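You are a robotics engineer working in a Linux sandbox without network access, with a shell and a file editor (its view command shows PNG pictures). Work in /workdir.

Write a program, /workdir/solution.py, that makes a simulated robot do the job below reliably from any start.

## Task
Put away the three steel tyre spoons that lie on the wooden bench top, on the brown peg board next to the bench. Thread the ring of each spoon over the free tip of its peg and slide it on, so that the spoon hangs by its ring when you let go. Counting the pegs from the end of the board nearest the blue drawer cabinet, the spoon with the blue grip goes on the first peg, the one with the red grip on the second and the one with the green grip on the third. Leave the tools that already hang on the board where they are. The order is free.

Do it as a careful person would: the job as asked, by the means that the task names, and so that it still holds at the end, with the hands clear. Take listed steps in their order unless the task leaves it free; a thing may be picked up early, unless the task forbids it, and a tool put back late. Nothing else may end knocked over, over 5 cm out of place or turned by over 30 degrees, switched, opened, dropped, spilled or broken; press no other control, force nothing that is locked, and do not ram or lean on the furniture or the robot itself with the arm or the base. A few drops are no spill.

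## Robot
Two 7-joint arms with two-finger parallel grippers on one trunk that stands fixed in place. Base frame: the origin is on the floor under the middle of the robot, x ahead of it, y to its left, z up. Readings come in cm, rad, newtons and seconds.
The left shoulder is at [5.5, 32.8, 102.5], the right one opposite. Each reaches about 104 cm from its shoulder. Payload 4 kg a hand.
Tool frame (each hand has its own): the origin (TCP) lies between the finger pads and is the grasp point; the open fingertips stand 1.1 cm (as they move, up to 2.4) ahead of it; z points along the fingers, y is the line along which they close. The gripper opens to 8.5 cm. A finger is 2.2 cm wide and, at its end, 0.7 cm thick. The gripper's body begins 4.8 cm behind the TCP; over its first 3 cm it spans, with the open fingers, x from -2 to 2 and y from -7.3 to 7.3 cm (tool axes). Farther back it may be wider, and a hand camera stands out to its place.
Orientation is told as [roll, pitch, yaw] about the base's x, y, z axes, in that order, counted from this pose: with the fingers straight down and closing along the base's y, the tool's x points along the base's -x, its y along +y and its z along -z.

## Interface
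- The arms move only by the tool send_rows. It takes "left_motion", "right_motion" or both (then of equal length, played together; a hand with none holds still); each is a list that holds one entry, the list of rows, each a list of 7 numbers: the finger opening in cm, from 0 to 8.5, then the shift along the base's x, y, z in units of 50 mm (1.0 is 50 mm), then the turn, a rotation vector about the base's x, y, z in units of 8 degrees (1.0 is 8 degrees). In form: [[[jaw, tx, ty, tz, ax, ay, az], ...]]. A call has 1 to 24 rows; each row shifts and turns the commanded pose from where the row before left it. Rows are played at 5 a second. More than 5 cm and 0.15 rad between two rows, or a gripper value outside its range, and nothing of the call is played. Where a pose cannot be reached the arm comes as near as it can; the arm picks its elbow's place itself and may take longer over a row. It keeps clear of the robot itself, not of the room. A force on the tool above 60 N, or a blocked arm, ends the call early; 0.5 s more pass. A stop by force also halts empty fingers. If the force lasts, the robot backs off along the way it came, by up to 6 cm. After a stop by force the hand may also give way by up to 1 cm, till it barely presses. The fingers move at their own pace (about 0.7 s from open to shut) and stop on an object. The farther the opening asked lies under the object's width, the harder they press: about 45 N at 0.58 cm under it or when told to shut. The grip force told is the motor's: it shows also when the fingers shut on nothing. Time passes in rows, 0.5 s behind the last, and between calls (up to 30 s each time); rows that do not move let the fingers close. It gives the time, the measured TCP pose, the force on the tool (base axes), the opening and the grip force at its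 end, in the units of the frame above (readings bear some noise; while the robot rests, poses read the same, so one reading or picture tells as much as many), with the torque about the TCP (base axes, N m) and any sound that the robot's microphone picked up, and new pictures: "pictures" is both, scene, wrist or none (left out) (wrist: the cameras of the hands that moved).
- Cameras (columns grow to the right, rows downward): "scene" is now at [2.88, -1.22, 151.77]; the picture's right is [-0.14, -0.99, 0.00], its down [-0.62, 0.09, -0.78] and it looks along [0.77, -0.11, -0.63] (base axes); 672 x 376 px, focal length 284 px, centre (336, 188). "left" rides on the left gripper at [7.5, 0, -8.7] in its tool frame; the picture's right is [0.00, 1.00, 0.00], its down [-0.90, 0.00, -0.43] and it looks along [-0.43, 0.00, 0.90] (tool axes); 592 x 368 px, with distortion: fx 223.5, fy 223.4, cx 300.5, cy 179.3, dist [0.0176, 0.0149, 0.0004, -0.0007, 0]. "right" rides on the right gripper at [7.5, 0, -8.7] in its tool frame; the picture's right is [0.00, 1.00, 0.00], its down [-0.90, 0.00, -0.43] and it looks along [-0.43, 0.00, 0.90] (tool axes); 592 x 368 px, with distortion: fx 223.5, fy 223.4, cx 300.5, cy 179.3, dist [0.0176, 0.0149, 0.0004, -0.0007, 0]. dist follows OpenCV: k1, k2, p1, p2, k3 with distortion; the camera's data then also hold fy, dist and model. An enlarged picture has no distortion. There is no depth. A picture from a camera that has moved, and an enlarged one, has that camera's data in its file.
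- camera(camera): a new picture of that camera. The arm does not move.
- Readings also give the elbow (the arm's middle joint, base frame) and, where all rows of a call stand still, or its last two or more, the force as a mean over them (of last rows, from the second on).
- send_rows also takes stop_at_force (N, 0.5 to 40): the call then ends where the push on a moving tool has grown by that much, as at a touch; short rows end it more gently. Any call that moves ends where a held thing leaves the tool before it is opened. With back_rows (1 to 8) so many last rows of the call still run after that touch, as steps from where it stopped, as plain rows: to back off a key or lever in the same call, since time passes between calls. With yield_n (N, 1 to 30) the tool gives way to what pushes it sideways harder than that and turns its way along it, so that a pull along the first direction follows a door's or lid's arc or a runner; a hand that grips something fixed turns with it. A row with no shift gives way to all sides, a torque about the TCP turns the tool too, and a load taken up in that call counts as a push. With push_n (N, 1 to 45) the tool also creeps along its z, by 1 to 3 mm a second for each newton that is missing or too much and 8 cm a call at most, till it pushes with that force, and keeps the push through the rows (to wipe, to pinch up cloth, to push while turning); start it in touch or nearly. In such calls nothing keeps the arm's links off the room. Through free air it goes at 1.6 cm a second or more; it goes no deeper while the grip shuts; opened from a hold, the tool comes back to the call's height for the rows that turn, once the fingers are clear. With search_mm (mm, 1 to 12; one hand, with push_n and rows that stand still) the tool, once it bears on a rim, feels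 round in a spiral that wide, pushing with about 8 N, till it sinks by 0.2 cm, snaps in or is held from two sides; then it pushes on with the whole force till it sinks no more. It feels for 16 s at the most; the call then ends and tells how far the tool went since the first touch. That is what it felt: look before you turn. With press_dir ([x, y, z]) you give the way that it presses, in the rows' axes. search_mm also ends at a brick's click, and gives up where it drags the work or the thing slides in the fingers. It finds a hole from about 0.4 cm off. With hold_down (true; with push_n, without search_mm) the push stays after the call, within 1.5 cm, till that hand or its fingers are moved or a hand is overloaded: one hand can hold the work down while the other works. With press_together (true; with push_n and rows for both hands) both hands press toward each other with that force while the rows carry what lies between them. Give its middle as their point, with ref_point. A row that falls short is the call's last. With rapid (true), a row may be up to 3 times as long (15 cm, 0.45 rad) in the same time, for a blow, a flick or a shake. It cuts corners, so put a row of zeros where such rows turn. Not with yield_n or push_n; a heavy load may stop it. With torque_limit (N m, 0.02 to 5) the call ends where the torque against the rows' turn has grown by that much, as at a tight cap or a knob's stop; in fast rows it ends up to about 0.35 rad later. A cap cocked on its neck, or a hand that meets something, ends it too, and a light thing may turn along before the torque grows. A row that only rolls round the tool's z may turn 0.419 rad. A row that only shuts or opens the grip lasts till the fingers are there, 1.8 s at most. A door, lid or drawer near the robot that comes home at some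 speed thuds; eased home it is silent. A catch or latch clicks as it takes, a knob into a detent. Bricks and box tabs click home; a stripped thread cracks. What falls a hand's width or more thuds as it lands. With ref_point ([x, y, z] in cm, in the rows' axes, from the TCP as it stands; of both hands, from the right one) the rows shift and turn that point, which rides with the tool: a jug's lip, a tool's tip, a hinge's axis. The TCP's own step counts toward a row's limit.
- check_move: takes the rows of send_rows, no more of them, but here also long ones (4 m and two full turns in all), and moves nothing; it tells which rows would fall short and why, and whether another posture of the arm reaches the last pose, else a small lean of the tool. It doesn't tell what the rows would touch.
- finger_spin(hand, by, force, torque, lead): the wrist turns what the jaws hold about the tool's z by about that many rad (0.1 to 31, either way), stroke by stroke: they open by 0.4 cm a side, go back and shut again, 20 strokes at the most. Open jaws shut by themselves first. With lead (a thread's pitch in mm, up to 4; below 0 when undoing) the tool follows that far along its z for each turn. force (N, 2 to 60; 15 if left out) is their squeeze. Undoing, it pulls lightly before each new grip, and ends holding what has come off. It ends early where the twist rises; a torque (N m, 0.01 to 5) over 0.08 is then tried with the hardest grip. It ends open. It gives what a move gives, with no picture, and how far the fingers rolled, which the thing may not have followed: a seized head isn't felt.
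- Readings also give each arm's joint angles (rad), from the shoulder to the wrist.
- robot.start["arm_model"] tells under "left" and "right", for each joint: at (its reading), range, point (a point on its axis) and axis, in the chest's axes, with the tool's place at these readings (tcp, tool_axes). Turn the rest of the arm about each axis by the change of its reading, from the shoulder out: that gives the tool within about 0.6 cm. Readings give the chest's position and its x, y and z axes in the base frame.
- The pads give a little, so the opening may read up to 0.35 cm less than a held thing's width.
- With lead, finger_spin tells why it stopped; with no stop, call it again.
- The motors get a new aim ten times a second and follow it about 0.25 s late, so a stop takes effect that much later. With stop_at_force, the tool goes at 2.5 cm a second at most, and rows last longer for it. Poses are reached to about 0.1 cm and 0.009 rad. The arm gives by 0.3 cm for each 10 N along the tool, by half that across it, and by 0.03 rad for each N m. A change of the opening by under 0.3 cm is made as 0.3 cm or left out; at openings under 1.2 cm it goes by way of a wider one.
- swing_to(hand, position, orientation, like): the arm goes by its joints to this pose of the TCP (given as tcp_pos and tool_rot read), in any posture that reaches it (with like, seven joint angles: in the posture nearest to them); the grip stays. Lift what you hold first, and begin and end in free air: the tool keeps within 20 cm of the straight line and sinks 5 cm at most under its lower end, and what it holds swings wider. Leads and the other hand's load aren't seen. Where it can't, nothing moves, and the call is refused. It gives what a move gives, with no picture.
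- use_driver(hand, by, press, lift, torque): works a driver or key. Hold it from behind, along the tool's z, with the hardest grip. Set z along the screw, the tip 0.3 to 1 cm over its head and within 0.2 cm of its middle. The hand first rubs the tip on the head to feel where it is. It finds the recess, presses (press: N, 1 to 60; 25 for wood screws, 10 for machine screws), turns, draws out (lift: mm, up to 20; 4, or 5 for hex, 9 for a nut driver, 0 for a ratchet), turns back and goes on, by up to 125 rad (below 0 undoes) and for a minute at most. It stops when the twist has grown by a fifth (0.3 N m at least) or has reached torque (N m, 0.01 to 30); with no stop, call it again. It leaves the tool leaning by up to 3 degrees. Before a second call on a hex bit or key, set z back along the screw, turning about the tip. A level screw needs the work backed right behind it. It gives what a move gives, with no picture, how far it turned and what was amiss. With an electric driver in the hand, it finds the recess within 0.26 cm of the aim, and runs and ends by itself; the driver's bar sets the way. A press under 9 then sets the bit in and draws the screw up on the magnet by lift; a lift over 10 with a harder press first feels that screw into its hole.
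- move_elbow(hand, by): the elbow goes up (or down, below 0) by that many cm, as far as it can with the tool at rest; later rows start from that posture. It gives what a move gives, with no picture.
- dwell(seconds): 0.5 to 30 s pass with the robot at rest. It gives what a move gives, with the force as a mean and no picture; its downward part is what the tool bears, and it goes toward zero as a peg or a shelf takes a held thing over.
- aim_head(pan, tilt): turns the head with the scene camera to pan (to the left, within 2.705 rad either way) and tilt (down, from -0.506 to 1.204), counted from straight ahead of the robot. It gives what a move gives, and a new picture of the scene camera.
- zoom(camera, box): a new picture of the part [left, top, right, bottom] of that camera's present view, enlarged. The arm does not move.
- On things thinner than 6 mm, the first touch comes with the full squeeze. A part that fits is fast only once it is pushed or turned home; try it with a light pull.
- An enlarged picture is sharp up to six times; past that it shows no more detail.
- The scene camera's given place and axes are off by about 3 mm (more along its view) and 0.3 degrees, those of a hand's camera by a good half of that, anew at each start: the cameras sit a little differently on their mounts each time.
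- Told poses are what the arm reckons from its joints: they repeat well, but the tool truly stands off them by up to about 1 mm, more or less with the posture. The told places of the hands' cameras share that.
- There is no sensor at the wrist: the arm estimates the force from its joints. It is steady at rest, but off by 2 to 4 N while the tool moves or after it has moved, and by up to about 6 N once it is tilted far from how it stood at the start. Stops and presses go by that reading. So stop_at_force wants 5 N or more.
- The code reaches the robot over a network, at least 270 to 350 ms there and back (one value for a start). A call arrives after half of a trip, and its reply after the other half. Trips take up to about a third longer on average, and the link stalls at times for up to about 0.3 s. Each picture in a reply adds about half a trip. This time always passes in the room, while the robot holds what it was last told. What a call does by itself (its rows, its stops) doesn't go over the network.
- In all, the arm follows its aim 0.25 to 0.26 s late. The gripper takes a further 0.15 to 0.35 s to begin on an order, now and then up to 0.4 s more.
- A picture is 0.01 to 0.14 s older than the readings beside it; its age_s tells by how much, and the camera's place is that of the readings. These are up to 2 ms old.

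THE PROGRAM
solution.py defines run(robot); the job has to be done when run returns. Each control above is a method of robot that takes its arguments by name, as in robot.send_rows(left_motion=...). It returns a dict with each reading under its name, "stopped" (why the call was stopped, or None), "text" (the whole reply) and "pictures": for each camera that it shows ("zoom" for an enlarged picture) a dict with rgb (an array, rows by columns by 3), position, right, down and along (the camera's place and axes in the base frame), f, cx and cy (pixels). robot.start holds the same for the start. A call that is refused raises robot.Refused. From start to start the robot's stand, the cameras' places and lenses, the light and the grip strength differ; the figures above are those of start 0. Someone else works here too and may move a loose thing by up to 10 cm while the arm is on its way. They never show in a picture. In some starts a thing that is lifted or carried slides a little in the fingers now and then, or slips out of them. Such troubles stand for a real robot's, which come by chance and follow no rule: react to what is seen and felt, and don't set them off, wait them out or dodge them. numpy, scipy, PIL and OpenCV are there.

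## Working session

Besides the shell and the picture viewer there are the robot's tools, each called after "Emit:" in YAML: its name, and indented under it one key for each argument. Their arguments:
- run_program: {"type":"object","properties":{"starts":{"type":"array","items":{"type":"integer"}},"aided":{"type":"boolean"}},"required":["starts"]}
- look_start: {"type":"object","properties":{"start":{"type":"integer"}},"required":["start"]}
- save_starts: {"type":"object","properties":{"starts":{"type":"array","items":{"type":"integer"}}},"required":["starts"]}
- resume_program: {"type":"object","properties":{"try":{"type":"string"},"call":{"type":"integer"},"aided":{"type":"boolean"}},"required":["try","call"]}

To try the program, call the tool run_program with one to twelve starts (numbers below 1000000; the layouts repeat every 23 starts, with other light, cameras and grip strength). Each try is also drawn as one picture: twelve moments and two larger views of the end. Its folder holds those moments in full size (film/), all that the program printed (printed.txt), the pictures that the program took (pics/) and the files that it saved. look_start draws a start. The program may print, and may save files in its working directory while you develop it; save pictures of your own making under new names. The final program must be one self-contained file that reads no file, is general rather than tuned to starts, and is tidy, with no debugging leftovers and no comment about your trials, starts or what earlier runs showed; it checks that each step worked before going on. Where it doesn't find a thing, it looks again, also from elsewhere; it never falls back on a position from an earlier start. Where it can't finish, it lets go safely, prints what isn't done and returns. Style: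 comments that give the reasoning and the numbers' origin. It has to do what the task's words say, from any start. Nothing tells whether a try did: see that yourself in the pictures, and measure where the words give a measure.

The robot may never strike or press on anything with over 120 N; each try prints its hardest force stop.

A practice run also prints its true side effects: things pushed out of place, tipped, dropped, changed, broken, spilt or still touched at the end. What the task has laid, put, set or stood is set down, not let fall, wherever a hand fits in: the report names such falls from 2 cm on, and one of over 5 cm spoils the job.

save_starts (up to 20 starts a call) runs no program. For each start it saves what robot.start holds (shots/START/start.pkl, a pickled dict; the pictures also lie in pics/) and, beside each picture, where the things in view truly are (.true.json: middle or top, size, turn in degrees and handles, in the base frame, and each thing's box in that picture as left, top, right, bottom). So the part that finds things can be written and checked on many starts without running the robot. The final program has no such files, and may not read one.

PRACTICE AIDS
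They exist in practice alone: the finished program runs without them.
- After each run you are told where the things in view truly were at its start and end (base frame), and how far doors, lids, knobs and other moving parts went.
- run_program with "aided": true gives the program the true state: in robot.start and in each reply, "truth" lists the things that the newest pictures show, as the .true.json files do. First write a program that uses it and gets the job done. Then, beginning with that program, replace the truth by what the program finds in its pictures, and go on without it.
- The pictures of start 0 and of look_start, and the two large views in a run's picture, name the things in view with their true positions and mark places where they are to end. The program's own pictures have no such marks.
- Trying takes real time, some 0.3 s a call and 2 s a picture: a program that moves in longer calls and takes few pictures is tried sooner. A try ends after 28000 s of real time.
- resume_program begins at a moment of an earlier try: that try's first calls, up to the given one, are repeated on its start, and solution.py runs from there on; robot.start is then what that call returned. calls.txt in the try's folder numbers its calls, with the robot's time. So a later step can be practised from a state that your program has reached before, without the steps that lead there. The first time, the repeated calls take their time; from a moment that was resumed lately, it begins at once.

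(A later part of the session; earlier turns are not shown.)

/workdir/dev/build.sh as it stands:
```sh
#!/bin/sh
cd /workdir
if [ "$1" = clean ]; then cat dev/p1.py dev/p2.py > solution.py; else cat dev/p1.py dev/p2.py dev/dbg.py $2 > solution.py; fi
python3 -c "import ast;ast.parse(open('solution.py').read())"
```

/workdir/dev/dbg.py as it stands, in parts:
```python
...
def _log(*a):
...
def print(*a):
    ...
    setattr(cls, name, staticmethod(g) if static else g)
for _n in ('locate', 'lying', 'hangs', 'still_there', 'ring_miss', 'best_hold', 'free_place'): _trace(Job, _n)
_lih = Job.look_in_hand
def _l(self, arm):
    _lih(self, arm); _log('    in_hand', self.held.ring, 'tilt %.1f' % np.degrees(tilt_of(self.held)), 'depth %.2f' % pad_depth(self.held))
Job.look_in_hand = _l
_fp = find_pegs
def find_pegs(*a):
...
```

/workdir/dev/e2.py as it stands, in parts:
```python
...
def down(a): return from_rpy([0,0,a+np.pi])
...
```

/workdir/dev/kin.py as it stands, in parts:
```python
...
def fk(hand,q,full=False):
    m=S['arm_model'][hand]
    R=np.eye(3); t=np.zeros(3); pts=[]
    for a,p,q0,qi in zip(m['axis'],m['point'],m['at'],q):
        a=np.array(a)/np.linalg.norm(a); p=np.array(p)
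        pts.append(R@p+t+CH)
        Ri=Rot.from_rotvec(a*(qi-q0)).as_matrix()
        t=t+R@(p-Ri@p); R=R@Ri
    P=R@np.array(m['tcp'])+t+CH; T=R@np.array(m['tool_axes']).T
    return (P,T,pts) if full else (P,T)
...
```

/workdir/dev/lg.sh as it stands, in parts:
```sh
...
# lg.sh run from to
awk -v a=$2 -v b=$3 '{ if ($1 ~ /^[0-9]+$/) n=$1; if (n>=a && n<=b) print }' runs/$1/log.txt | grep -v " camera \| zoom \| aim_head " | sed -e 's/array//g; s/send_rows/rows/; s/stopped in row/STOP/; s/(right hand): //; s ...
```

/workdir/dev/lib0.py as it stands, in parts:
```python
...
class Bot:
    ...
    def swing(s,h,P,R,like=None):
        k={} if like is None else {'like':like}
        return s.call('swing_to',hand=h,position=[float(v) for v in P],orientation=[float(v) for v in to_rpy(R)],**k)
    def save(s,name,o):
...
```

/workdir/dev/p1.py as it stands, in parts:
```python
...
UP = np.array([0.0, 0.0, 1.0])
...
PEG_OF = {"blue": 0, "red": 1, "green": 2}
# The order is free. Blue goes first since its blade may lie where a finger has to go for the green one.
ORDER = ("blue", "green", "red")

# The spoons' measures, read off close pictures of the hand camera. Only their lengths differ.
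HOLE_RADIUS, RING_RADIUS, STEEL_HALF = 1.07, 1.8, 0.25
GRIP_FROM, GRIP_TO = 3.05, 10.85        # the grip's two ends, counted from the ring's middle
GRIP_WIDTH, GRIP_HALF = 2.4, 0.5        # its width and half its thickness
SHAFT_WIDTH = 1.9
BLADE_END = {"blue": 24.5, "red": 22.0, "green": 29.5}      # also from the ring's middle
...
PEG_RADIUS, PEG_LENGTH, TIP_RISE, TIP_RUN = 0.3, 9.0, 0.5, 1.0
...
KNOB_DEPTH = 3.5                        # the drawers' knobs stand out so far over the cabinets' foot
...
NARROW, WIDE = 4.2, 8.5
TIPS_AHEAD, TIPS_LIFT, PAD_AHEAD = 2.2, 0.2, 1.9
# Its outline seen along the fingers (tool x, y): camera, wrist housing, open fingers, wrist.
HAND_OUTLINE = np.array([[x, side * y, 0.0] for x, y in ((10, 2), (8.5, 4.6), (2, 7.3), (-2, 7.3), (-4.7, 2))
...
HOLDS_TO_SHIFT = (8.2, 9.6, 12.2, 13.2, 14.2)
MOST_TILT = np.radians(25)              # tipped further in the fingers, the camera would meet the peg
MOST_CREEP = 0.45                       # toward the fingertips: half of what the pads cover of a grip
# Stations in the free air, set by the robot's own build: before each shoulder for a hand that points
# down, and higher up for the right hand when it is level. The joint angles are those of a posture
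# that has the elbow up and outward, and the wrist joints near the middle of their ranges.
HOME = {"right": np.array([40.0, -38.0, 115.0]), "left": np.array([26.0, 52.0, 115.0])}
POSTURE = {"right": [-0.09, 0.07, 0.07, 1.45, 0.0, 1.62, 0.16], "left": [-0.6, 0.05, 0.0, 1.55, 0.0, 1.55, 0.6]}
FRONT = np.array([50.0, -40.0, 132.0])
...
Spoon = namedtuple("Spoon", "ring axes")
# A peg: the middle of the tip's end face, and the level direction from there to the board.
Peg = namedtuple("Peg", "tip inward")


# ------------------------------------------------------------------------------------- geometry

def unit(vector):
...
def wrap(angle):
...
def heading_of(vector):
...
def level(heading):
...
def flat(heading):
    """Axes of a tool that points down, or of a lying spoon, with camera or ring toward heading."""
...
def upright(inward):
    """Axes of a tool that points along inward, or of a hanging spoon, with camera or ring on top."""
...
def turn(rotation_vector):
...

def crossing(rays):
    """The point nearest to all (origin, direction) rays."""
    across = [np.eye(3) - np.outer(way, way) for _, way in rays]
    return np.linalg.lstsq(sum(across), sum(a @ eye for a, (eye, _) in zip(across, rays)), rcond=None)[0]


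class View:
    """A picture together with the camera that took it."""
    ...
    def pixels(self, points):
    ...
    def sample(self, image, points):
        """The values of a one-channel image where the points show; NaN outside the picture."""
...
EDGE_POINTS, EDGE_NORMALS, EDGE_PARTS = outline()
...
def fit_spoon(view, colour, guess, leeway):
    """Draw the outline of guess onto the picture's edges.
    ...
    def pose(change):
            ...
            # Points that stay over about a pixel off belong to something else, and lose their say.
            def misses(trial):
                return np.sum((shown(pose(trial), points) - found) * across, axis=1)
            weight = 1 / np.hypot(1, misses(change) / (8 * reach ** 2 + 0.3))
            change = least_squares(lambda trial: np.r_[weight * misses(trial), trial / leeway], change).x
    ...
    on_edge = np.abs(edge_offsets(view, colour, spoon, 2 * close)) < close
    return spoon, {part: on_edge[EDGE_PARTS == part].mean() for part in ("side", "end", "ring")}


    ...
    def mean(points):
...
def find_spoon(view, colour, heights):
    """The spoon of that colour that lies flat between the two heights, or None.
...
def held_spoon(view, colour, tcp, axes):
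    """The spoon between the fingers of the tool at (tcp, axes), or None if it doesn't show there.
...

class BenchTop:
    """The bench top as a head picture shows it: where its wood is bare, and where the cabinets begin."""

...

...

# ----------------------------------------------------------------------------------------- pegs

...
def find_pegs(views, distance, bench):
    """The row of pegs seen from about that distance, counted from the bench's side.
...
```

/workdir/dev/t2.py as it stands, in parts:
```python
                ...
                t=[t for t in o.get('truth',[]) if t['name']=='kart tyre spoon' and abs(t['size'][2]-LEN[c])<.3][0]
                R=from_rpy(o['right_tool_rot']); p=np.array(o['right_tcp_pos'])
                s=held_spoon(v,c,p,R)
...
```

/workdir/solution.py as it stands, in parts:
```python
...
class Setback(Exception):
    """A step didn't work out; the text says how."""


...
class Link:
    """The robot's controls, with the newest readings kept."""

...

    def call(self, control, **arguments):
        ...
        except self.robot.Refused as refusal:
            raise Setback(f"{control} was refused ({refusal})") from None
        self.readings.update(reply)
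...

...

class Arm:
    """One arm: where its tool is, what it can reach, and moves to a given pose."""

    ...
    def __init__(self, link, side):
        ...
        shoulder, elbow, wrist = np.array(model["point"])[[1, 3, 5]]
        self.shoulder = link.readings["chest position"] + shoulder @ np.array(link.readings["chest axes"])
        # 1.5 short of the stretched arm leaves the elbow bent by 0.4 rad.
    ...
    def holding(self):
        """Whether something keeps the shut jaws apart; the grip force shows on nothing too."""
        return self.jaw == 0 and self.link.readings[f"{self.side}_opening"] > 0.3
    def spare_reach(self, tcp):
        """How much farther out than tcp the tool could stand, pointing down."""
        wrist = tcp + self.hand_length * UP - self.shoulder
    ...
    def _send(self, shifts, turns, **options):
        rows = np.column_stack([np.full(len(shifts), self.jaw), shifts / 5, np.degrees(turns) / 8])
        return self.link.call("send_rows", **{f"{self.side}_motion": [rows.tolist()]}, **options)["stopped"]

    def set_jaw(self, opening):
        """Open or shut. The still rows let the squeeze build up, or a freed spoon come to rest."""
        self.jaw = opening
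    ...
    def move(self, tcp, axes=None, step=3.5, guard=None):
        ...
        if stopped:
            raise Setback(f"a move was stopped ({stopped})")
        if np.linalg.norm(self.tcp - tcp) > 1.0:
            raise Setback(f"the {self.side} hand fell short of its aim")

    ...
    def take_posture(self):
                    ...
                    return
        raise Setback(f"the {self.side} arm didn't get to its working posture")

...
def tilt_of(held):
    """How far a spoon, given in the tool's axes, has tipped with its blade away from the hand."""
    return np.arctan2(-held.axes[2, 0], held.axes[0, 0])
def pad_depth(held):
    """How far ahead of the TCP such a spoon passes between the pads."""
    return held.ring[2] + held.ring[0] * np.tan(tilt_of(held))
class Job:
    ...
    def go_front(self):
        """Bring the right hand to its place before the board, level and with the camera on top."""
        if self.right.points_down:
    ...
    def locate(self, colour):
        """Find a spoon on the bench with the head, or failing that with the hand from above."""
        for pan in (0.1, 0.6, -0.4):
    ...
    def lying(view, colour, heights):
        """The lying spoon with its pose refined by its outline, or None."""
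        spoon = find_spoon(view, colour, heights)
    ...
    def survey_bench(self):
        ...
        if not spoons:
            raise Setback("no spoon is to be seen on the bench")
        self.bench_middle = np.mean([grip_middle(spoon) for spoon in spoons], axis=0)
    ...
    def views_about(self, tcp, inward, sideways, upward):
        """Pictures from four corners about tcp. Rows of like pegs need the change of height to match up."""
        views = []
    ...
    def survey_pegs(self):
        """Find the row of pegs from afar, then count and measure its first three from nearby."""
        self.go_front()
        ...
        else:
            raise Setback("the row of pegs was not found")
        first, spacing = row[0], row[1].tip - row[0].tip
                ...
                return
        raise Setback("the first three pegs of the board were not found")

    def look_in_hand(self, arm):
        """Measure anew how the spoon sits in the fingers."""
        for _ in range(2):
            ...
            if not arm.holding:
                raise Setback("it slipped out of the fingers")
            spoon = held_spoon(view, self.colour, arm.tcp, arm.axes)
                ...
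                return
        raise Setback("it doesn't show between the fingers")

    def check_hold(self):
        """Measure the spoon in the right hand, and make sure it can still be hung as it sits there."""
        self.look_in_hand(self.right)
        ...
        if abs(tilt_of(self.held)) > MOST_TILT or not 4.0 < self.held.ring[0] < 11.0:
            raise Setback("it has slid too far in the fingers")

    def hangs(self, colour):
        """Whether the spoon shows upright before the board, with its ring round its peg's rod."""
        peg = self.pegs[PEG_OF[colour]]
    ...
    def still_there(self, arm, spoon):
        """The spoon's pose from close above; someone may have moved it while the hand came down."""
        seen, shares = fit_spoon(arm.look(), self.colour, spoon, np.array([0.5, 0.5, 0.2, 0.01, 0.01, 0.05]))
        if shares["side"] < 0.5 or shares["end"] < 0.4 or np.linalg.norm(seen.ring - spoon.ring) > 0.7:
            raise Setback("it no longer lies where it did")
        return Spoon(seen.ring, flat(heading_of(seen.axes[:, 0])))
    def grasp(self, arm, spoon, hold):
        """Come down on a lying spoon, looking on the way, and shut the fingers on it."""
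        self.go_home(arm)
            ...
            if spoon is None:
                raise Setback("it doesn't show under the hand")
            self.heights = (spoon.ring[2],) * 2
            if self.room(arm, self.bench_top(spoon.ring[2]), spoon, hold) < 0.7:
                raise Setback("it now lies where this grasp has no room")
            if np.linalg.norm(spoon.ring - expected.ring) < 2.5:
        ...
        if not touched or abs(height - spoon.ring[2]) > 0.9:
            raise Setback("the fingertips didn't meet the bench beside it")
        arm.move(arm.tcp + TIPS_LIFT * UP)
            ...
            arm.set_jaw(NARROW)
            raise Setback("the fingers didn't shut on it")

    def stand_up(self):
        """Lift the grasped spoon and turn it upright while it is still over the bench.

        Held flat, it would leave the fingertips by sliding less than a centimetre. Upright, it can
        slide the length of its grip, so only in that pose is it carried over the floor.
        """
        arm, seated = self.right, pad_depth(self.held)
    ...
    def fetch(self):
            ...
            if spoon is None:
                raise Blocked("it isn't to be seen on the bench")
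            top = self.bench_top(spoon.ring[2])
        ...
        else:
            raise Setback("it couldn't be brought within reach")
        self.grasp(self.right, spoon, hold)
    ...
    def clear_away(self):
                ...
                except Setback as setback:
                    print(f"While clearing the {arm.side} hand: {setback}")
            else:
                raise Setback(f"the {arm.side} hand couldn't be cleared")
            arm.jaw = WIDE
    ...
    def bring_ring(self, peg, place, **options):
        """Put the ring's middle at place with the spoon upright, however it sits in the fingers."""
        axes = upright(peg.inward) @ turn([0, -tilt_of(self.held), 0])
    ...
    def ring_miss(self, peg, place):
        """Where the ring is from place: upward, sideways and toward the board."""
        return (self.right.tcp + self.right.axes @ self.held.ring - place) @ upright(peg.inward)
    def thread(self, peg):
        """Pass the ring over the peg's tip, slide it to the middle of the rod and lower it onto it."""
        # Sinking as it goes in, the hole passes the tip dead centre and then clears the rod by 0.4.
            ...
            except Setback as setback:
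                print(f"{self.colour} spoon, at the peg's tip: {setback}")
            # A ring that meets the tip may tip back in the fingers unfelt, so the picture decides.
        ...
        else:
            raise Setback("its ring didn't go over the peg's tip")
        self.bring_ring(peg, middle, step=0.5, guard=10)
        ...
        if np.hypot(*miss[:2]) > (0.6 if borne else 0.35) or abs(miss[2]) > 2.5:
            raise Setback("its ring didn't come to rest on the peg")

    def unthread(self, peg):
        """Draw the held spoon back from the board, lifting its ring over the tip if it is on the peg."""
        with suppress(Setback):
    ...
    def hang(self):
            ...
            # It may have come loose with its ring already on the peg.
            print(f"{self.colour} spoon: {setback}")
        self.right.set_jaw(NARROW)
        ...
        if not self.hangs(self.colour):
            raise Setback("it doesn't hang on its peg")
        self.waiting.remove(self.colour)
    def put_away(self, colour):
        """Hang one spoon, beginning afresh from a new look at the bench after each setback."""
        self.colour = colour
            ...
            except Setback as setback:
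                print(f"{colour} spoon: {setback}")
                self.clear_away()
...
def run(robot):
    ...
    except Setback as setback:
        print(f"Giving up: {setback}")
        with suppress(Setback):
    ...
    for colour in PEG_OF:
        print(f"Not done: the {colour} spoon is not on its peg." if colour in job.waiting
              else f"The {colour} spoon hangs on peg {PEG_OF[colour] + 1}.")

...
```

```bash
cd /workdir
python3 - <<'E'
s=open('dev/p1.py').read()
def rep(old,new):
    global s
    assert s.count(old)==1,old
    s=s.replace(old,new)
def cut(a,b,new):
    global s
    i=s.index(a); j=s.index(b,i)
    s=s[:i]+new+s[j:]
cut("# The order is free. Blue","\n# The spoons' measures","")
cut("# Its outline seen","MOST_TILT",'''# Its outline seen along the fingers (tool x, y): camera, wrist housing, narrowed fingers, wrist.
HAND_OUTLINE = np.array([[x, side * y, 0.0] for x, y in ((10, 2), (8.5, 4.6), (2, 5.3), (-2, 5.3), (-4.7, 2))
                         for side in (-1, 1)])
# How far from the ring to take hold, best first. Up to 9.7 the pads lie wholly on the grip and the
# camera, 7.5 from the TCP, sees the hole. Farther down the shaft will do to move a spoon on the bench.
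HOLDS_TO_HANG = (8.2, 8.9, 9.6)
HOLDS_TO_SHIFT = (9.6, 12.2, 13.6, 15.0, 16.4)
''')
rep('''# A peg: the middle''','''# A tool's pose; with axes None it stays turned as it is.
Pose = namedtuple("Pose", "tcp axes")
# A peg: the middle''')
rep('''def crossing(rays):''','''def pitch_of(axes):
    """How far a tool is tipped from pointing down toward pointing level, with the camera rising."""
    return np.arctan2(axes[2, 0], -axes[2, 2])


def crossing(rays):''')
rep('''    return spoon, {part: on_edge[EDGE_PARTS == part].mean() for part in ("side", "end", "ring")}
''','''    # Points outside the picture don't count against it, as long as half of a part is left.
    inside = np.isfinite(view.sample(view.rgb[..., 0], spoon.ring + EDGE_POINTS @ spoon.axes.T))
    return spoon, {part: on_edge[EDGE_PARTS == part].mean() / max(inside[EDGE_PARTS == part].mean(), 0.5)
                   for part in ("side", "end", "ring")}
''')
cut("class BenchTop:","# ----------------------------------------------------------------------------------------- pegs",'''def find_cabinets(view, middle):
    """The foot of the drawer cabinets, which is where the wood about the spoons' middle ends."""
    cells = middle[:2] + np.stack(np.meshgrid(np.arange(-30, 55, 0.5), np.arange(-35, 35, 0.5), indexing="ij"), axis=-1)
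    points = np.concatenate([cells, np.full_like(cells[..., :1], middle[2] - GRIP_HALF)], axis=-1)
    blueness = view.sample(view.log[..., 2] - view.log[..., 0], points)
    redness = view.sample(view.log[..., 0] - view.log[..., 1], points)
    near = np.linalg.norm(cells - middle[:2], axis=-1) < 12
    blueness -= np.nanmedian(blueness[near])
    redness -= np.nanmedian(redness[near])
    # Drawer fronts and floor are 0.25 or more bluer than the wood; knots are up to 0.3 redder.
    wood = ndimage.binary_opening((blueness < 0.14) & (redness > -0.1) & (redness < 0.35))
    labels, _ = ndimage.label(wood)
    bench = labels == np.argmax(np.bincount(labels[near & wood], minlength=1))
    far = np.array([cells[np.flatnonzero(bench[:, column])[-1], column]
                    for column in np.flatnonzero(bench.sum(axis=0) > 20)])
    # Medians pass over the columns where something hides the wood.
    half = len(far) // 2
    spans = far[half:2 * half] - far[:half]
    toward = unit(np.array([1.0, -np.median(spans[:, 0] / spans[:, 1]), 0.0]))
    return Cabinets(toward, np.median(far @ toward[:2]))


''')
rep('''Peg = namedtuple("Peg", "tip inward")
''','''Peg = namedtuple("Peg", "tip inward")
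# The cabinets' foot: the level direction square to it, and its distance that way from the origin.
Cabinets = namedtuple("Cabinets", "toward distance")
''')
open('dev/p1.py','w').write(s)
E
cat > dev/p2.py <<'E'


# --------------------------------------------------------------------------------------- motion

class Setback(Exception):
    """A step didn't work out; the text says how."""


class Blocked(Setback):
    """A step can't work as things lie now, so there is no use in trying it again at once."""


class Link:
    """The robot's controls, with the newest readings kept."""

    def __init__(self, robot):
        self.robot = robot
        self.readings = dict(robot.start)

    def call(self, control, **arguments):
        try:
            reply = getattr(self.robot, control)(**arguments)
        except self.robot.Refused as refusal:
            raise Setback(f"{control} was refused ({refusal})") from None
        self.readings.update(reply)
        return reply

    def view(self, control, picture, **arguments):
        return View(self.call(control, **arguments)["pictures"][picture])


class Arm:
    """One arm: where its tool is, what it can reach, and moves to a given pose."""

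    ZERO_AXES = np.diag([-1.0, 1.0, -1.0])      # the tool's axes when roll, pitch and yaw read zero

    def __init__(self, link, side):
        self.link, self.side, self.jaw = link, side, WIDE
        model = link.readings["arm_model"][side]
        shoulder, elbow, wrist = np.array(model["point"])[[1, 3, 5]]
        self.shoulder = link.readings["chest position"] + shoulder @ np.array(link.readings["chest axes"])
        # 1.5 short of the stretched arm leaves the elbow bent by 0.4 rad.
        self.span = np.linalg.norm(elbow - shoulder) + np.linalg.norm(wrist - elbow) - 1.5
        self.hand_length = np.linalg.norm(model["tcp"] - wrist)

    def reading(self, name):
        return np.array(self.link.readings[f"{self.side}_{name}"], float)

    @property
    def tcp(self):
        return self.reading("tcp_pos")

    @property
    def axes(self):
        return Rotation.from_euler("xyz", self.reading("tool_rot")).as_matrix() @ self.ZERO_AXES

    @property
    def holding(self):
        """Whether something keeps the shut jaws apart; the grip force shows on nothing too."""
        return self.jaw == 0 and self.reading("opening") > 0.3

    def is_at(self, tcp, axes):
        return np.linalg.norm(self.tcp - tcp) < 1.0 and np.trace(self.axes.T @ axes) > 2.99

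    def outward(self, tcp):
        return heading_of(tcp - self.shoulder)

    def twist(self, pose):
        """The camera's heading, counted from the arm's own. The last joint gives 3.05 to either side."""
        return wrap(heading_of(pose.axes[:, 1]) + np.pi / 2 - self.outward(pose.tcp))

    def spare_reach(self, tcp):
        """How much farther out than tcp the tool could stand, pointing down."""
        wrist = tcp + self.hand_length * UP - self.shoulder
        return np.sqrt(max(self.span ** 2 - wrist[2] ** 2, 0)) - np.linalg.norm(wrist[:2])

    def within_reach(self, tcp):
        return tcp + min(self.spare_reach(tcp), 0) * level(self.outward(tcp))

    def look(self):
        return self.link.view("camera", self.side, camera=self.side)

    def _send(self, steps, **options):
        """Play rows of shifts and rotation vectors. Gives the reason if they are stopped."""
        for part in np.array_split(steps, -(-len(steps) // 24)):
            rows = np.column_stack([np.full(len(part), self.jaw), part[:, :3] / 5, np.degrees(part[:, 3:]) / 8])
            stopped = self.link.call("send_rows", **{f"{self.side}_motion": [rows.tolist()]}, **options)["stopped"]
            if stopped:
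                return stopped
        return None

    def _steps(self, start, goal, step):
        """A straight way with an even change of heading and pitch, eased so as not to jerk a load."""
        def angles(pose):
            return np.array([self.outward(pose.tcp) + self.twist(pose), pitch_of(pose.axes)])

        shift = goal.tcp - start.tcp
        change = np.zeros(2) if goal.axes is None else angles(goal) - angles(start)
        count = int(max(np.linalg.norm(shift) / step, np.linalg.norm(change) / 0.12)) + 2      # 0.15 is the limit
        shares = np.minimum(np.minimum(np.arange(count), np.arange(count)[::-1]) + 1, 2.0)
        shares /= shares.sum()
        way = [start.axes] + [flat(heading) @ turn([0, pitch, 0])
                              for heading, pitch in angles(start) + np.outer(np.cumsum(shares), change)]
        turns = Rotation.from_matrix([after @ before.T for before, after in zip(way, way[1:])]).as_rotvec()
        return np.column_stack([np.outer(shares, shift), turns])

    def follow(self, poses, step=3.5, guard=None):
        """Go through the poses by step cm a row, giving up at a push of guard newtons."""
        starts = [Pose(self.tcp, self.axes)] + poses
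        steps = np.vstack([self._steps(start, goal, step) for start, goal in zip(starts, poses)])
        stopped = self._send(steps) if guard is None else self._send(steps, stop_at_force=guard)
        if stopped:
            raise Setback(f"a move was stopped ({stopped})")
        if np.linalg.norm(self.tcp - poses[-1].tcp) > 1.0:
            raise Setback(f"the {self.side} hand fell short of its aim")

    def move(self, tcp, axes=None, **options):
        self.follow([Pose(tcp, axes)], **options)

    def sink(self, depth, step, force=6):
        """Go down until the tool touches, and tell if it did. 6 N is just above the reading's drift."""
        steps = self._steps(Pose(self.tcp, self.axes), Pose(self.tcp - depth * UP, None), step)
        return self._send(steps, stop_at_force=force) is not None

    def set_jaw(self, opening):
        """Open or shut. The still rows let the squeeze build up, or a freed spoon come to rest."""
        self.jaw = opening
        self._send(np.zeros((3, 6)))

    def take_posture(self):
        """Go home in the working posture. Rows leave the elbow to drift toward the joints' limits."""
        angles = Rotation.from_matrix(flat(0.0) @ self.ZERO_AXES).as_euler("xyz")
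        for higher in range(6):
            if np.abs(self.reading("joint angles") - POSTURE[self.side]).max() < 0.4:
                return
            home = HOME[self.side] + higher * UP
            try:
                self.link.call("swing_to", hand=self.side, position=home.tolist(), orientation=angles.tolist(),
                               like=POSTURE[self.side])
            except Setback:
                # The planner may find no way from one pose and yet find one from another.
                with suppress(Setback):
                    self.move(home, flat(0.0))
        raise Setback(f"the {self.side} arm didn't get to its working posture")


# ------------------------------------------------------------------------------------------ job

def grip_middle(spoon):
    return spoon.ring - spoon.axes[:, 0] * (GRIP_FROM + GRIP_TO) / 2


def grasp_point(spoon, hold):
    return spoon.ring - hold * spoon.axes[:, 0] + PAD_AHEAD * UP


def tilt_of(held):
    """How far a spoon, given in the tool's axes, has tipped with its blade away from the hand."""
    return np.arctan2(-held.axes[2, 0], held.axes[0, 0])


def pad_depth(held):
    """How far ahead of the TCP such a spoon passes between the pads."""
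    return held.ring[2] + held.ring[0] * np.tan(tilt_of(held))


def lying_spoon(view, colour, heights):
    """The lying spoon with its pose refined by its outline, or None."""
    spoon = find_spoon(view, colour, heights)
    if spoon is None:
        return None
    height_leeway = 0.1 + (heights[1] - heights[0]) / 4
    spoon, shares = fit_spoon(view, colour, spoon, np.array([2, 2, height_leeway, 0.01, 0.01, 0.2]))
    return Spoon(spoon.ring, flat(heading_of(spoon.axes[:, 0]))) if shares["side"] > 0.5 else None


class Job:
    def __init__(self, robot):
        self.link = Link(robot)
        self.right, self.left = Arm(self.link, "right"), Arm(self.link, "left")
        self.waiting = list(PEG_OF)     # the spoons not yet seen to hang
        self.height = None              # of a lying spoon's middle
        self.felt = False               # whether that height is known by touch
        self.cabinets = None
        self.mid_bench = None           # the place over which spoons are stood up
        self.pegs = []
        self.colour = None              # of the spoon being dealt with
        self.held = None                # its last known pose in the tool's axes
        self.seated = None              # its depth between the pads in a sound grasp

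    # ---- stations

    def at_board(self, arm):
        return pitch_of(arm.axes) > 1.0 and np.linalg.norm(arm.tcp - FRONT) < np.linalg.norm(arm.tcp - self.mid_bench)

    def go_home(self, arm):
        """Bring an empty hand to its place beside the bench, pointing down with the camera ahead."""
        if self.at_board(arm):
            self.go_front()
        elif not arm.is_at(HOME[arm.side], flat(0.0)):
            # Up first: by 4 to clear a spoon between the fingers, then to 13 for all else on the bench.
            for lift in (4, 13):
                height = self.height + PAD_AHEAD + lift
                if arm.tcp[2] < height - 2:
                    arm.move(arm.within_reach(np.r_[arm.tcp[:2], height]))
            with suppress(Setback):
                arm.move(HOME[arm.side], flat(0.0))
        arm.take_posture()

    def go_front(self):
        """Bring the right hand to its place before the board, level and with the camera on top."""
        if not self.right.is_at(FRONT, upright(level(0.0))):
            self.right.move(FRONT, upright(level(0.0)))

    # ---- looking

    def look_down(self, pan):
        return self.link.view("aim_head", "scene", pan=pan, tilt=0.95)

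    def locate(self, colour):
        """Find a spoon on the bench with the head, or failing that with the hand from above."""
        heights = (65.0, 105.0) if self.height is None else (self.height,) * 2      # at first, any work bench
        for pan in (0.1, 0.6, -0.4):
            view = self.look_down(pan)
            spoon = find_spoon(view, colour, heights)
            if spoon is not None:
                # Enlarged four times, the grip's size gives its distance to about a centimetre.
                size = np.array(view.rgb.shape[1::-1])
                corner = np.clip(view.pixels(grip_middle(spoon)) - size / 8, 0, size * 0.75).astype(int)
                box = np.r_[corner, corner + size // 4].tolist()
                spoon = lying_spoon(self.link.view("zoom", "zoom", camera="scene", box=box), colour, heights)
            if spoon is not None:
                return spoon
        self.right.take_posture()
        for sideways in (15.0, 35.0, 55.0):
            self.right.move(self.right.within_reach(HOME["right"] + [0, sideways, -3]))
            spoon = lying_spoon(self.right.look(), colour, heights)
            if spoon is not None:
                break
        self.right.move(HOME["right"])
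        return spoon

    def survey_bench(self):
        """Measure the bench by the spoons on it, and settle their order."""
        seen = {colour: self.locate(colour) for colour in PEG_OF}
        grips = {colour: grip_middle(spoon) for colour, spoon in seen.items() if spoon is not None}
        if not grips:
            raise Setback("no spoon is to be seen on the bench")
        shoulder, middle = self.right.shoulder, np.mean(list(grips.values()), axis=0)
        self.height = middle[2]
        self.cabinets = find_cabinets(self.look_down(0.1), middle)
        # Halfway across the bench, which is 40 deep before the cabinets, and so far from the shoulder
        # that the level hand (31 long) and the folded arm (25) fit in between.
        toward = self.cabinets.toward
        ahead = self.cabinets.distance - 21 - shoulder @ toward
        place = shoulder + ahead * toward + np.sqrt(max(58 ** 2 - ahead ** 2, 0)) * np.cross(UP, toward)
        self.mid_bench = np.r_[place[:2], FRONT[2]]
        # Farthest first: a spoon that slips out falls away from the robot, and so onto bare wood.
        self.waiting.sort(key=lambda colour: -np.linalg.norm(grips.get(colour, shoulder) - shoulder))

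    def views_about(self, tcp, inward, sideways, upward):
        """Pictures from four corners about tcp. Rows of like pegs need the change of height to match up."""
        views = []
        for side, up in ((-1, -1), (-0.7, 1), (1, 0.7), (0.7, -1)):
            self.right.move(tcp + side * sideways * np.cross(UP, inward) + up * upward * UP, upright(inward))
            views.append(self.right.look())
        return views

    def survey_pegs(self):
        """Find the row of pegs from afar, then count and measure its first three from nearby."""
        self.go_front()
        # The camera looks 25 degrees down, and the tips' end faces look up: so from above.
        for heading, offset in ((0.0, [0, 0, 10]), (0.0, [5, -10, 4]), (-0.6, [0, -12, 14]), (0.3, [0, 8, 18])):
            views = self.views_about(FRONT + offset, level(heading), 7.0, 4.0)
            row, _ = find_pegs(views, 35.0, self.mid_bench)
            if row:
                break
        else:
            raise Setback("the row of pegs was not found")
        first, spacing = row[0], row[1].tip - row[0].tip
        # Seen from beyond the second peg, the first tip would show against the wall, so the views keep
        # between the two. Later ones go a peg back, in case the row's beginning was missed from afar.
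        for standoff, place in ((9.0, 0.4), (12.0, 0.2), (9.0, -0.6), (12.0, -1.0)):
            views = self.views_about(first.tip + place * spacing - standoff * first.inward, first.inward, 5.0, 3.0)
            row, begins = find_pegs(views, standoff + 10.0, self.mid_bench)
            gaps = np.linalg.norm(np.diff([peg.tip for peg in row[:3]], axis=0), axis=-1)
            if begins and len(row) >= 3 and np.ptp(gaps) < 0.15 * gaps.min():
                self.pegs = row[:3]
                return
        raise Setback("the first three pegs of the board were not found")

    def look_in_hand(self, arm):
        """Measure anew how the spoon sits in the fingers."""
        for _ in range(2):
            view = arm.look()
            if not arm.holding:
                raise Setback("it slipped out of the fingers")
            spoon = held_spoon(view, self.colour, arm.tcp, arm.axes)
            if spoon is not None:
                self.held = Spoon((spoon.ring - arm.tcp) @ arm.axes, arm.axes.T @ spoon.axes)
                return
        raise Setback("it doesn't show between the fingers")

    def check_hold(self):
        """Measure the spoon in the right hand, and make sure it can still be hung as it sits there."""
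        self.look_in_hand(self.right)
        # With the ring under 4 from the pads, fingers and peg would come within a centimetre or two.
        if abs(tilt_of(self.held)) > MOST_TILT or not 4.0 < self.held.ring[0] < 11.0:
            raise Setback("it has slid too far in the fingers")

    def hangs(self, colour):
        """Whether the spoon shows upright before the board, with its ring round its peg's rod."""
        peg = self.pegs[PEG_OF[colour]]
        axes = upright(peg.inward)
        rest = peg.tip - (TIP_RISE + HOLE_RADIUS - PEG_RADIUS) * UP
        self.right.jaw = WIDE
        for sideways in (0.0, 2.0):
            self.right.move(rest - 8 * peg.inward - 6 * UP + sideways * axes[:, 1], axes)
            view = self.right.look()
            for depth in (4.5, 2.5, 6.5):
                guess = Spoon(rest + depth * peg.inward, axes)
                spoon, shares = fit_spoon(view, colour, guess, np.array([0.5, 0.5, 2, 0.1, 0.05, 0.05]))
                miss = (spoon.ring - rest) @ axes
                if min(shares.values()) > 0.5 and np.hypot(*miss[:2]) < 0.6 and TIP_RUN < miss[2] < PEG_LENGTH:
                    return True
        return False

    # ---- at the bench

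    def room(self, arm, spoon, hold):
        """The least of the hand's gap to the drawers' knobs, the arm's spare reach and its spare twist."""
        tcp = grasp_point(spoon, hold)
        front = np.max((tcp + HAND_OUTLINE @ spoon.axes.T) @ self.cabinets.toward)
        return min(self.cabinets.distance - KNOB_DEPTH - front, arm.spare_reach(tcp + 4 * UP) + 1.5,
                   10 * (3.05 - abs(arm.twist(Pose(tcp, spoon.axes)))))

    def best_hold(self, arm, spoon, holds, margin=2.0):
        """The head's picture is off by up to a centimetre at the cabinets; twice that is kept free."""
        return next((hold for hold in holds if self.room(arm, spoon, hold) > margin), None)

    def still_there(self, arm, spoon):
        """The spoon's pose from close above; someone may have moved it while the hand came down."""
        seen, shares = fit_spoon(arm.look(), self.colour, spoon, np.array([0.5, 0.5, 0.2, 0.01, 0.01, 0.05]))
        if shares["side"] < 0.5 or shares["end"] < 0.4 or np.linalg.norm(seen.ring - spoon.ring) > 0.7:
            raise Setback("it no longer lies where it did")
        return Spoon(seen.ring, flat(heading_of(seen.axes[:, 0])))

    def grasp(self, arm, spoon, hold):
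        """Come down on a lying spoon, looking on the way, and shut the fingers on it."""
        self.go_home(arm)
        arm.jaw = NARROW
        for _ in range(3):
            # The farther down the shaft, the higher the camera has to be to take in the whole grip.
            arm.move(arm.within_reach(grasp_point(spoon, hold) + max(12, hold) * UP), spoon.axes)
            expected, spoon = spoon, lying_spoon(arm.look(), self.colour, (self.height - 4, self.height + 4))
            if spoon is None:
                raise Setback("it doesn't show under the hand")
            if self.room(arm, spoon, hold) < 0.5:
                raise Setback("it now lies where this grasp has no room")
            if np.linalg.norm(spoon.ring - expected.ring) < 2.5:
                break
        # At 2 above the grasp the fingertips still clear anything that lies flat on the bench.
        arm.move(grasp_point(spoon, hold) + 2 * UP, spoon.axes, guard=15)
        spoon = self.still_there(arm, spoon)
        arm.move(grasp_point(spoon, hold) + 1.2 * UP, spoon.axes)
        # A grip is only 1 thick and the picture has its height to 0.5, so the bench is found by touch.
        touched = arm.sink(3.4, 0.2)
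        height = arm.tcp[2] - TIPS_AHEAD + GRIP_HALF
        if not touched or height > spoon.ring[2] + 0.9:
            raise Setback("the fingertips didn't meet the bench beside it")
        self.height, self.felt = min(height, self.height) if self.felt else height, True
        arm.move(arm.tcp + TIPS_LIFT * UP)
        spoon = self.still_there(arm, spoon)
        self.held = Spoon((spoon.ring - arm.tcp) @ arm.axes, np.eye(3))
        # A finger that came down on something else holds the spoon that much nearer its tip.
        self.seated = pad_depth(self.held) - (height - self.height)
        arm.set_jaw(0.0)
        if not SHAFT_WIDTH - 0.4 < arm.reading("opening") < GRIP_WIDTH + 0.4:
            arm.set_jaw(NARROW)
            raise Setback("the fingers didn't shut on it")

    def way_up(self):
        """Poses over mid-bench from flat to upright. The blade keeps 4 above the wood for as long as
        the spoon could drop out of the fingertips, so that it would fall flat nearby."""
        heading = self.right.outward(self.mid_bench)
        overhang, tilt = BLADE_END[self.colour] - self.held.ring[0], max(tilt_of(self.held), 0)
        poses = []
        for pitch in np.radians([0, 60]):
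            height = self.height + 4 + PAD_AHEAD * np.cos(pitch) + overhang * np.sin(pitch + tilt)
            poses.append(Pose(np.r_[self.mid_bench[:2], height], flat(heading) @ turn([0, pitch, 0])))
        return poses + [Pose(self.mid_bench, upright(level(heading)))]

    def stand_up(self, most_creep):
        """Lift the grasped spoon and turn it upright while it is still over the bench.

        Held flat, it leaves the fingertips if it slides by a centimetre. Upright, it slides lengthwise
        and its ring is too wide to pass the pads, so only in that pose is it carried over the floor.
        """
        low, *rest = self.way_up()
        self.right.move(self.right.tcp + 4 * UP, step=1.5)
        # Heading outward, the hand tips in the arm's own plane and the wrist needn't spin round.
        self.right.move(*low)
        self.right.follow(rest)
        self.check_hold()
        if pad_depth(self.held) - self.seated > most_creep:
            raise Setback("it sits too near the fingertips")

    def set_down(self, arm):
        """Lower the flat spoon onto what is under it and let go. A drooping blade just swivels up."""
        above = arm.tcp[2] - self.height - PAD_AHEAD
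        if above < 1.5 or not arm.sink(above - 0.8, 1.0, force=15):
            arm.sink(2.0, 0.2)
        arm.set_jaw(NARROW)

    def lay_back(self, arm):
        """Put the held spoon back on the bench, retracing the way up from wherever it has got to."""
        if self.at_board(arm):
            self.go_front()
        if pitch_of(arm.axes) > 0.1:
            with suppress(Setback):
                self.look_in_hand(arm)
            arm.follow([pose for pose in self.way_up()[::-1] if pitch_of(pose.axes) < pitch_of(arm.axes) + 0.1])
        self.set_down(arm)

    def shift(self, spoon):
        """Move a spoon to mid-bench if it lies too near the drawers, too far left or the wrong way round."""
        for margin, arm in itertools.product((2.0, 1.0), (self.right, self.left)):
            hold = self.best_hold(arm, spoon, HOLDS_TO_SHIFT, margin)
            if hold:
                break
        else:
            raise Blocked("neither hand has room to take it where it lies")
        self.go_home(self.right)
        self.grasp(arm, spoon, hold)
        # A centimetre and a half clears the bench and the other spoons, and stays under the knobs.
        arm.move(arm.tcp + 1.5 * UP, step=1.0)
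        heading = self.right.outward(self.mid_bench)
        place = self.mid_bench + (HOLDS_TO_HANG[0] - hold) * level(heading)
        arm.move(np.r_[place[:2], arm.tcp[2] + 1], flat(heading), step=2.0)
        self.set_down(arm)
        self.go_home(arm)

    def pick(self):
        """Find the spoon and take it with the right hand as it has to be held for hanging."""
        for _ in range(3):
            spoon = self.locate(self.colour)
            if spoon is None:
                raise Blocked("it isn't to be seen on the bench")
            hold = self.best_hold(self.right, spoon, HOLDS_TO_HANG)
            if hold:
                self.grasp(self.right, spoon, hold)
                return
            self.shift(spoon)
        raise Setback("it couldn't be brought within reach")

    def clear_away(self):
        """Whatever state a step ended in: leave the hands empty and off the bench."""
        for arm in (self.left, self.right):
            # The spoon may slip out on its way down, too; that ends the move, and the rest is done anew.
            for _ in range(3):
                try:
                    if arm.holding:
                        self.lay_back(arm)
                    if arm.jaw < NARROW:
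                        arm.set_jaw(NARROW)
                    self.go_home(arm)
                    break
                except Setback as setback:
                    print(f"While clearing the {arm.side} hand: {setback}")
            else:
                raise Setback(f"the {arm.side} hand couldn't be cleared")

    # ---- at the board

    def bring_ring(self, peg, place, **options):
        """Put the ring's middle at place with the spoon upright, however it sits in the fingers."""
        axes = upright(peg.inward) @ turn([0, -tilt_of(self.held), 0])
        self.right.move(place - axes @ self.held.ring, axes, **options)

    def ring_miss(self, peg, place):
        """Where the ring is from place: upward, sideways and toward the board."""
        return (self.right.tcp + self.right.axes @ self.held.ring - place) @ upright(peg.inward)

    def thread(self, peg):
        """Pass the ring over the peg's tip, slide it to the middle of the rod and lower it onto it."""
        # Sinking as it goes in, the hole passes the tip dead centre and then clears the rod by 0.4.
        passage = 2.0 * peg.inward - TIP_RISE / 2 * UP
        before, behind = peg.tip - passage, peg.tip + passage
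        middle = peg.tip - TIP_RISE * UP + PEG_LENGTH / 2 * peg.inward
        play = HOLE_RADIUS - PEG_RADIUS
        self.bring_ring(peg, before - 6.0 * peg.inward)
        self.check_hold()
        for _ in range(6):
            self.bring_ring(peg, before, step=1.5)
            self.check_hold()
            if np.hypot(*self.ring_miss(peg, before)[:2]) > 0.25:
                continue
            try:
                self.bring_ring(peg, behind, step=0.5, guard=7)
            except Setback as setback:
                print(f"{self.colour} spoon, at the peg's tip: {setback}")
            # A ring that meets the tip may tip back in the fingers unfelt, so the picture decides.
            self.check_hold()
            miss = self.ring_miss(peg, behind)
            if np.hypot(*miss[:2]) < play + 0.4 and miss[2] > -1.0:
                break
            self.right.move(self.right.tcp - 3.0 * peg.inward, step=0.5)
            self.check_hold()
        else:
            raise Setback("its ring didn't go over the peg's tip")
        self.bring_ring(peg, middle, step=0.5, guard=10)
        borne = self.right.sink(play + 0.7, 0.1)
        self.look_in_hand(self.right)
        miss = self.ring_miss(peg, middle - play * UP)
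        if np.hypot(*miss[:2]) > (0.6 if borne else 0.35) or abs(miss[2]) > 2.5:
            raise Setback("its ring didn't come to rest on the peg")

    def unthread(self, peg):
        """Draw the held spoon back from the board, lifting its ring over the tip if it is on the peg."""
        with suppress(Setback):
            self.look_in_hand(self.right)
        miss = self.ring_miss(peg, peg.tip - TIP_RISE / 2 * UP)
        if miss[2] > -0.5:
            self.right.move(self.right.tcp - upright(peg.inward)[:, :2] @ miss[:2], step=0.3)
        if miss[2] > -5.0:
            self.right.move(self.right.tcp - (miss[2] + 5.0) * peg.inward, step=0.5, guard=15)

    def hang(self):
        peg = self.pegs[PEG_OF[self.colour]]
        self.go_front()
        try:
            self.thread(peg)
        except Setback as setback:
            if self.right.holding:
                self.unthread(peg)
                raise
            # It may have come loose with its ring already on the peg.
            print(f"{self.colour} spoon: {setback}")
        self.right.set_jaw(NARROW)
        self.right.move(self.right.tcp - 4 * peg.inward, step=1.0)
        if not self.hangs(self.colour):
            raise Setback("it doesn't hang on its peg")
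        self.waiting.remove(self.colour)
        self.go_front()

    # ---- the whole

    def put_away(self, colour):
        """Hang one spoon, beginning afresh from a new look at the bench after each setback."""
        self.colour = colour
        for attempt in range(8):
            try:
                self.pick()
                # The limit eases, lest a camera that reads deep should turn down every grasp.
                self.stand_up(MOST_CREEP + 0.03 * attempt)
                self.hang()
                return
            except Setback as setback:
                print(f"{colour} spoon: {setback}")
                self.clear_away()
                if isinstance(setback, Blocked):
                    return

    def do(self):
        # The left hand only helps out. It first draws back from the drawers, as a swing needs room.
        self.left.move(HOME["left"])
        self.left.take_posture()
        self.right.take_posture()
        self.survey_bench()
        self.survey_pegs()
        self.go_front()
        order = list(self.waiting)
        # A spoon that is hidden or hemmed in gets its turn again when the others are off the bench.
        for _ in range(3):
            for colour in list(self.waiting):
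                self.put_away(colour)
            self.go_front()
            self.waiting = [colour for colour in order if not self.hangs(colour)]
            self.go_front()
            if not self.waiting:
                break


def run(robot):
    job = Job(robot)
    try:
        job.do()
    except Setback as setback:
        print(f"Giving up: {setback}")
        if job.colour is not None:
            with suppress(Setback):
                job.clear_away()
    for colour in PEG_OF:
        print(f"Not done: the {colour} spoon is not on its peg." if colour in job.waiting
              else f"The {colour} spoon hangs on peg {PEG_OF[colour] + 1}.")
E
python3 - <<'E'
s=open('/workdir/dev/dbg.py').read()
s=s.replace("('locate', 'lying', 'hangs', 'still_there', 'ring_miss', 'best_hold', 'free_place')","('locate', 'hangs', 'still_there', 'ring_miss', 'best_hold')")
s=s.replace("'depth %.2f' % pad_depth(self.held))","'creep %.2f' % (pad_depth(self.held) - self.seated))")
s=s.replace("_fp = find_pegs","""_ls = lying_spoon
def lying_spoon(*a):
    r = _ls(*a); _log('    lying', a[1], r and (r.ring, r.axes[:, 0])); return r
_sb = Job.survey_bench
def _s(self):
    _sb(self); _log('    bench', self.height, self.cabinets, self.mid_bench, self.waiting)
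Job.survey_bench = _s
_fp = find_pegs""")
open('/workdir/dev/dbg.py','w').write(s)
E
dev/build.sh; python3 -c "import solution"; grep -n "^for _n" dev/dbg.py
```

```text
21:for _n in ('locate', 'hangs', 'still_there', 'ring_miss', 'best_hold'): _trace(Job, _n)
```

Emit:
run_program:
  starts: [4,11]

```text
start 4: the program ran to its end; ended at 493 s after 240 calls; force stops 0; side effects: none; picture: runs/013_start4/film.png
truly, at the start (base frame, cm): kart tyre spoon middle [28.0, 1.9, 86.5], turned 0.0 degrees; kart tyre spoon middle [35.9, 22.0, 86.5], turned 90.0 degrees; second peg top [75.9, -45.5, 138.3], turned -90.0 degrees; kart tyre spoon middle [43.6, -3.0, 86.5], turned 90.0 degrees; first peg top [75.9, -36.9, 138.3], turned -90.0 degrees; shop rag middle [35.8, 40.2, 86.1], its own corners [[45.7, 29.8, 86.1], [46.3, 49.5, 86.1], [26.4, 50.2, 86.1], [25.8, 30.5, 86.1]], 100% lying open; green valve cap drawer middle [70.3, 31.5, 114.5], slid to 0.0 (shut 0.0, open 14.0); snap-in stem drawer middle [70.3, 31.5, 106.0], slid to 0.0 (shut 0.0, open 14.0); black valve cap drawer middle [70.3, 45.0, 114.5], slid to 0.0 (shut 0.0, open 14.0); seventy millimetre extension drawer middle [70.3, 45.0, 106.0], slid to -0.0 (shut 0.0, open 14.0); wheel bolt middle [69.8, 32.2, 97.8], turned -104.0 degrees; black bolt drawer middle [70.3, 31.5, 97.5], slid to 0.0 (shut 0.0, open 14.0); silver valve cap drawer middle [70.3, 18.0, 114.5], slid to 0.0 (shut 0.0, open 14.0); clamp-in stem drawer middle [70.3, 18.0, 106.0], slid to 0.0 (shut 0.0, open 14.0); wheel bolt middle [69.8, 45.4, 97.8], turned -90.0 degrees; chrome bolt drawer middle [70.3, 45.0, 97.5], slid to 0.0 (shut 0.0, open 14.0)
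truly, at the end (base frame, cm): kart tyre spoon middle [76.1, -54.1, 123.4], turned 90.0 degrees; third peg top [75.9, -54.1, 138.3], turned -90.0 degrees; kart tyre spoon middle [76.2, -45.5, 127.1], turned 90.0 degrees; second peg top [75.9, -45.5, 138.3], turned -90.0 degrees; kart tyre spoon middle [76.2, -36.9, 125.9], turned 90.0 degrees; first peg top [75.9, -36.9, 138.3], turned -90.0 degrees; shop rag middle [35.8, 40.2, 86.1], its own corners [[45.7, 29.8, 86.1], [46.3, 49.5, 86.1], [26.4, 50.2, 86.1], [25.8, 30.5, 86.1]], 100% lying open; hub nut spanner middle [76.5, -62.7, 122.3], turned -90.0 degrees; hub ring middle [33.0, 79.7, 86.5], turned -90.0 degrees; fifty millimetre extension drawer middle [70.3, -9.0, 114.5], slid to 0.0 (shut 0.0, open 14.0); valve extension middle [69.2, -9.0, 113.0], turned -104.0 degrees; black valve cap drawer middle [70.3, 45.0, 114.5], slid to 0.0 (shut 0.0, open 14.0)
truly, parts that move: green valve cap drawer slides from 0 (shut) to 140 (open) mm: 0 at the start, 0 to 0 on the way, 0 at the end; snap-in stem drawer slides from 0 (shut) to 140 (open) mm: 0 at the start, 0 to 0 on the way, 0 at the end; black valve cap drawer slides from 0 (shut) to 140 (open) mm: 0 at the start, 0 to 0 on the way, 0 at the end; seventy millimetre extension drawer slides from 0 (shut) to 140 (open) mm: -0 at the start, -0 to -0 on the way, -0 at the end; black bolt drawer slides from 0 (shut) to 140 (open) mm: 0 at the start, 0 to 0 on the way, 0 at the end; silver valve cap drawer slides from 0 (shut) to 140 (open) mm: 0 at the start, 0 to 0 on the way, 0 at the end; clamp-in stem drawer slides from 0 (shut) to 140 (open) mm: 0 at the start, 0 to 0 on the way, 0 at the end; chrome bolt drawer slides from 0 (shut) to 140 (open) mm: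 0 at the start, 0 to 0 on the way, 0 at the end
red spoon: a move was stopped (stopped in row 6 (right hand): the held thing left the tool; the commanded pose is now the measured one)
red spoon: it no longer lies where it did
blue spoon: a move was stopped (stopped in row 9 (right hand): the held thing left the tool; the commanded pose is now the measured one)
blue spoon: a move was stopped (stopped in row 10 (right hand): the held thing left the tool; the commanded pose is now the measured one)
green spoon: a move was stopped (stopped in row 18 (right hand): the held thing left the tool; the commanded pose is now the measured one)
The blue spoon hangs on peg 1.
The red spoon hangs on peg 2.
The green spoon hangs on peg 3.

start 11: the program ran to its end; ended at 374 s after 182 calls; force stops 0; side effects: none; picture: runs/013_start11/film.png
truly, at the start (base frame, cm): kart tyre spoon middle [33.0, 1.9, 86.5], turned 0.0 degrees; third peg top [80.9, -54.1, 138.3], turned -90.0 degrees; kart tyre spoon middle [40.9, 22.0, 86.5], turned 90.0 degrees; second peg top [80.9, -45.5, 138.3], turned -90.0 degrees; kart tyre spoon middle [48.6, -3.0, 86.5], turned 90.0 degrees; first peg top [80.9, -36.9, 138.3], turned -90.0 degrees; shop rag middle [40.8, 40.2, 86.1], its own corners [[50.7, 29.8, 86.1], [51.3, 49.5, 86.1], [31.4, 50.2, 86.1], [30.8, 30.5, 86.1]], 100% lying open; green valve cap drawer middle [75.3, 31.5, 114.5], slid to 0.0 (shut 0.0, open 14.0); snap-in stem drawer middle [75.3, 31.5, 106.0], slid to 0.0 (shut 0.0, open 14.0); black valve cap drawer middle [75.3, 45.0, 114.5], slid to 0.0 (shut 0.0, open 14.0); seventy millimetre extension drawer middle [75.3, 45.0, 106.0], slid to 0.0 (shut 0.0, open 14.0); black bolt drawer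 middle [75.3, 31.5, 97.5], slid to 0.0 (shut 0.0, open 14.0); silver valve cap drawer middle [75.3, 18.0, 114.5], slid to 0.0 (shut 0.0, open 14.0); clamp-in stem drawer middle [75.3, 18.0, 106.0], slid to 0.0 (shut 0.0, open 14.0); chrome bolt drawer middle [75.3, 45.0, 97.5], slid to 0.0 (shut 0.0, open 14.0); wheel stud middle [74.9, 17.1, 98.1], turned -83.0 degrees
truly, at the end (base frame, cm): kart tyre spoon middle [81.1, -54.1, 123.4], turned 90.0 degrees; third peg top [80.9, -54.1, 138.3], turned -90.0 degrees; kart tyre spoon middle [81.0, -45.5, 127.1], turned 90.0 degrees; second peg top [80.9, -45.5, 138.3], turned -90.0 degrees; kart tyre spoon middle [81.1, -36.9, 125.9], turned 90.0 degrees; first peg top [80.9, -36.9, 138.3], turned -90.0 degrees; shop rag middle [40.8, 40.2, 86.1], its own corners [[50.7, 29.8, 86.1], [51.3, 49.5, 86.1], [31.4, 50.2, 86.1], [30.8, 30.5, 86.1]], 100% lying open; hub nut spanner middle [81.5, -62.7, 122.3], turned -90.0 degrees; hub ring middle [38.0, 79.7, 86.5], turned -90.0 degrees; fifty millimetre extension drawer middle [75.3, -9.0, 114.5], slid to -0.0 (shut 0.0, open 14.0)
truly, parts that move: green valve cap drawer slides from 0 (shut) to 140 (open) mm: 0 at the start, 0 to 0 on the way, 0 at the end; snap-in stem drawer slides from 0 (shut) to 140 (open) mm: 0 at the start, 0 to 0 on the way, 0 at the end; black valve cap drawer slides from 0 (shut) to 140 (open) mm: 0 at the start, 0 to 0 on the way, 0 at the end; seventy millimetre extension drawer slides from 0 (shut) to 140 (open) mm: 0 at the start, 0 to 0 on the way, 0 at the end; black bolt drawer slides from 0 (shut) to 140 (open) mm: 0 at the start, 0 to 0 on the way, 0 at the end; silver valve cap drawer slides from 0 (shut) to 140 (open) mm: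 0 at the start, 0 to 0 on the way, 0 at the end; clamp-in stem drawer slides from 0 (shut) to 140 (open) mm: 0 at the start, 0 to 0 on the way, 0 at the end; chrome bolt drawer slides from 0 (shut) to 140 (open) mm: 0 at the start, 0 to 0 on the way, 0 at the end
green spoon: a move was stopped (stopped in row 6 (right hand): the held thing left the tool; the commanded pose is now the measured one)
green spoon: a move was stopped (stopped in row 18 (right hand): the held thing left the tool; the commanded pose is now the measured one)
The blue spoon hangs on peg 1.
The red spoon hangs on peg 2.
The green spoon hangs on peg 3.
```

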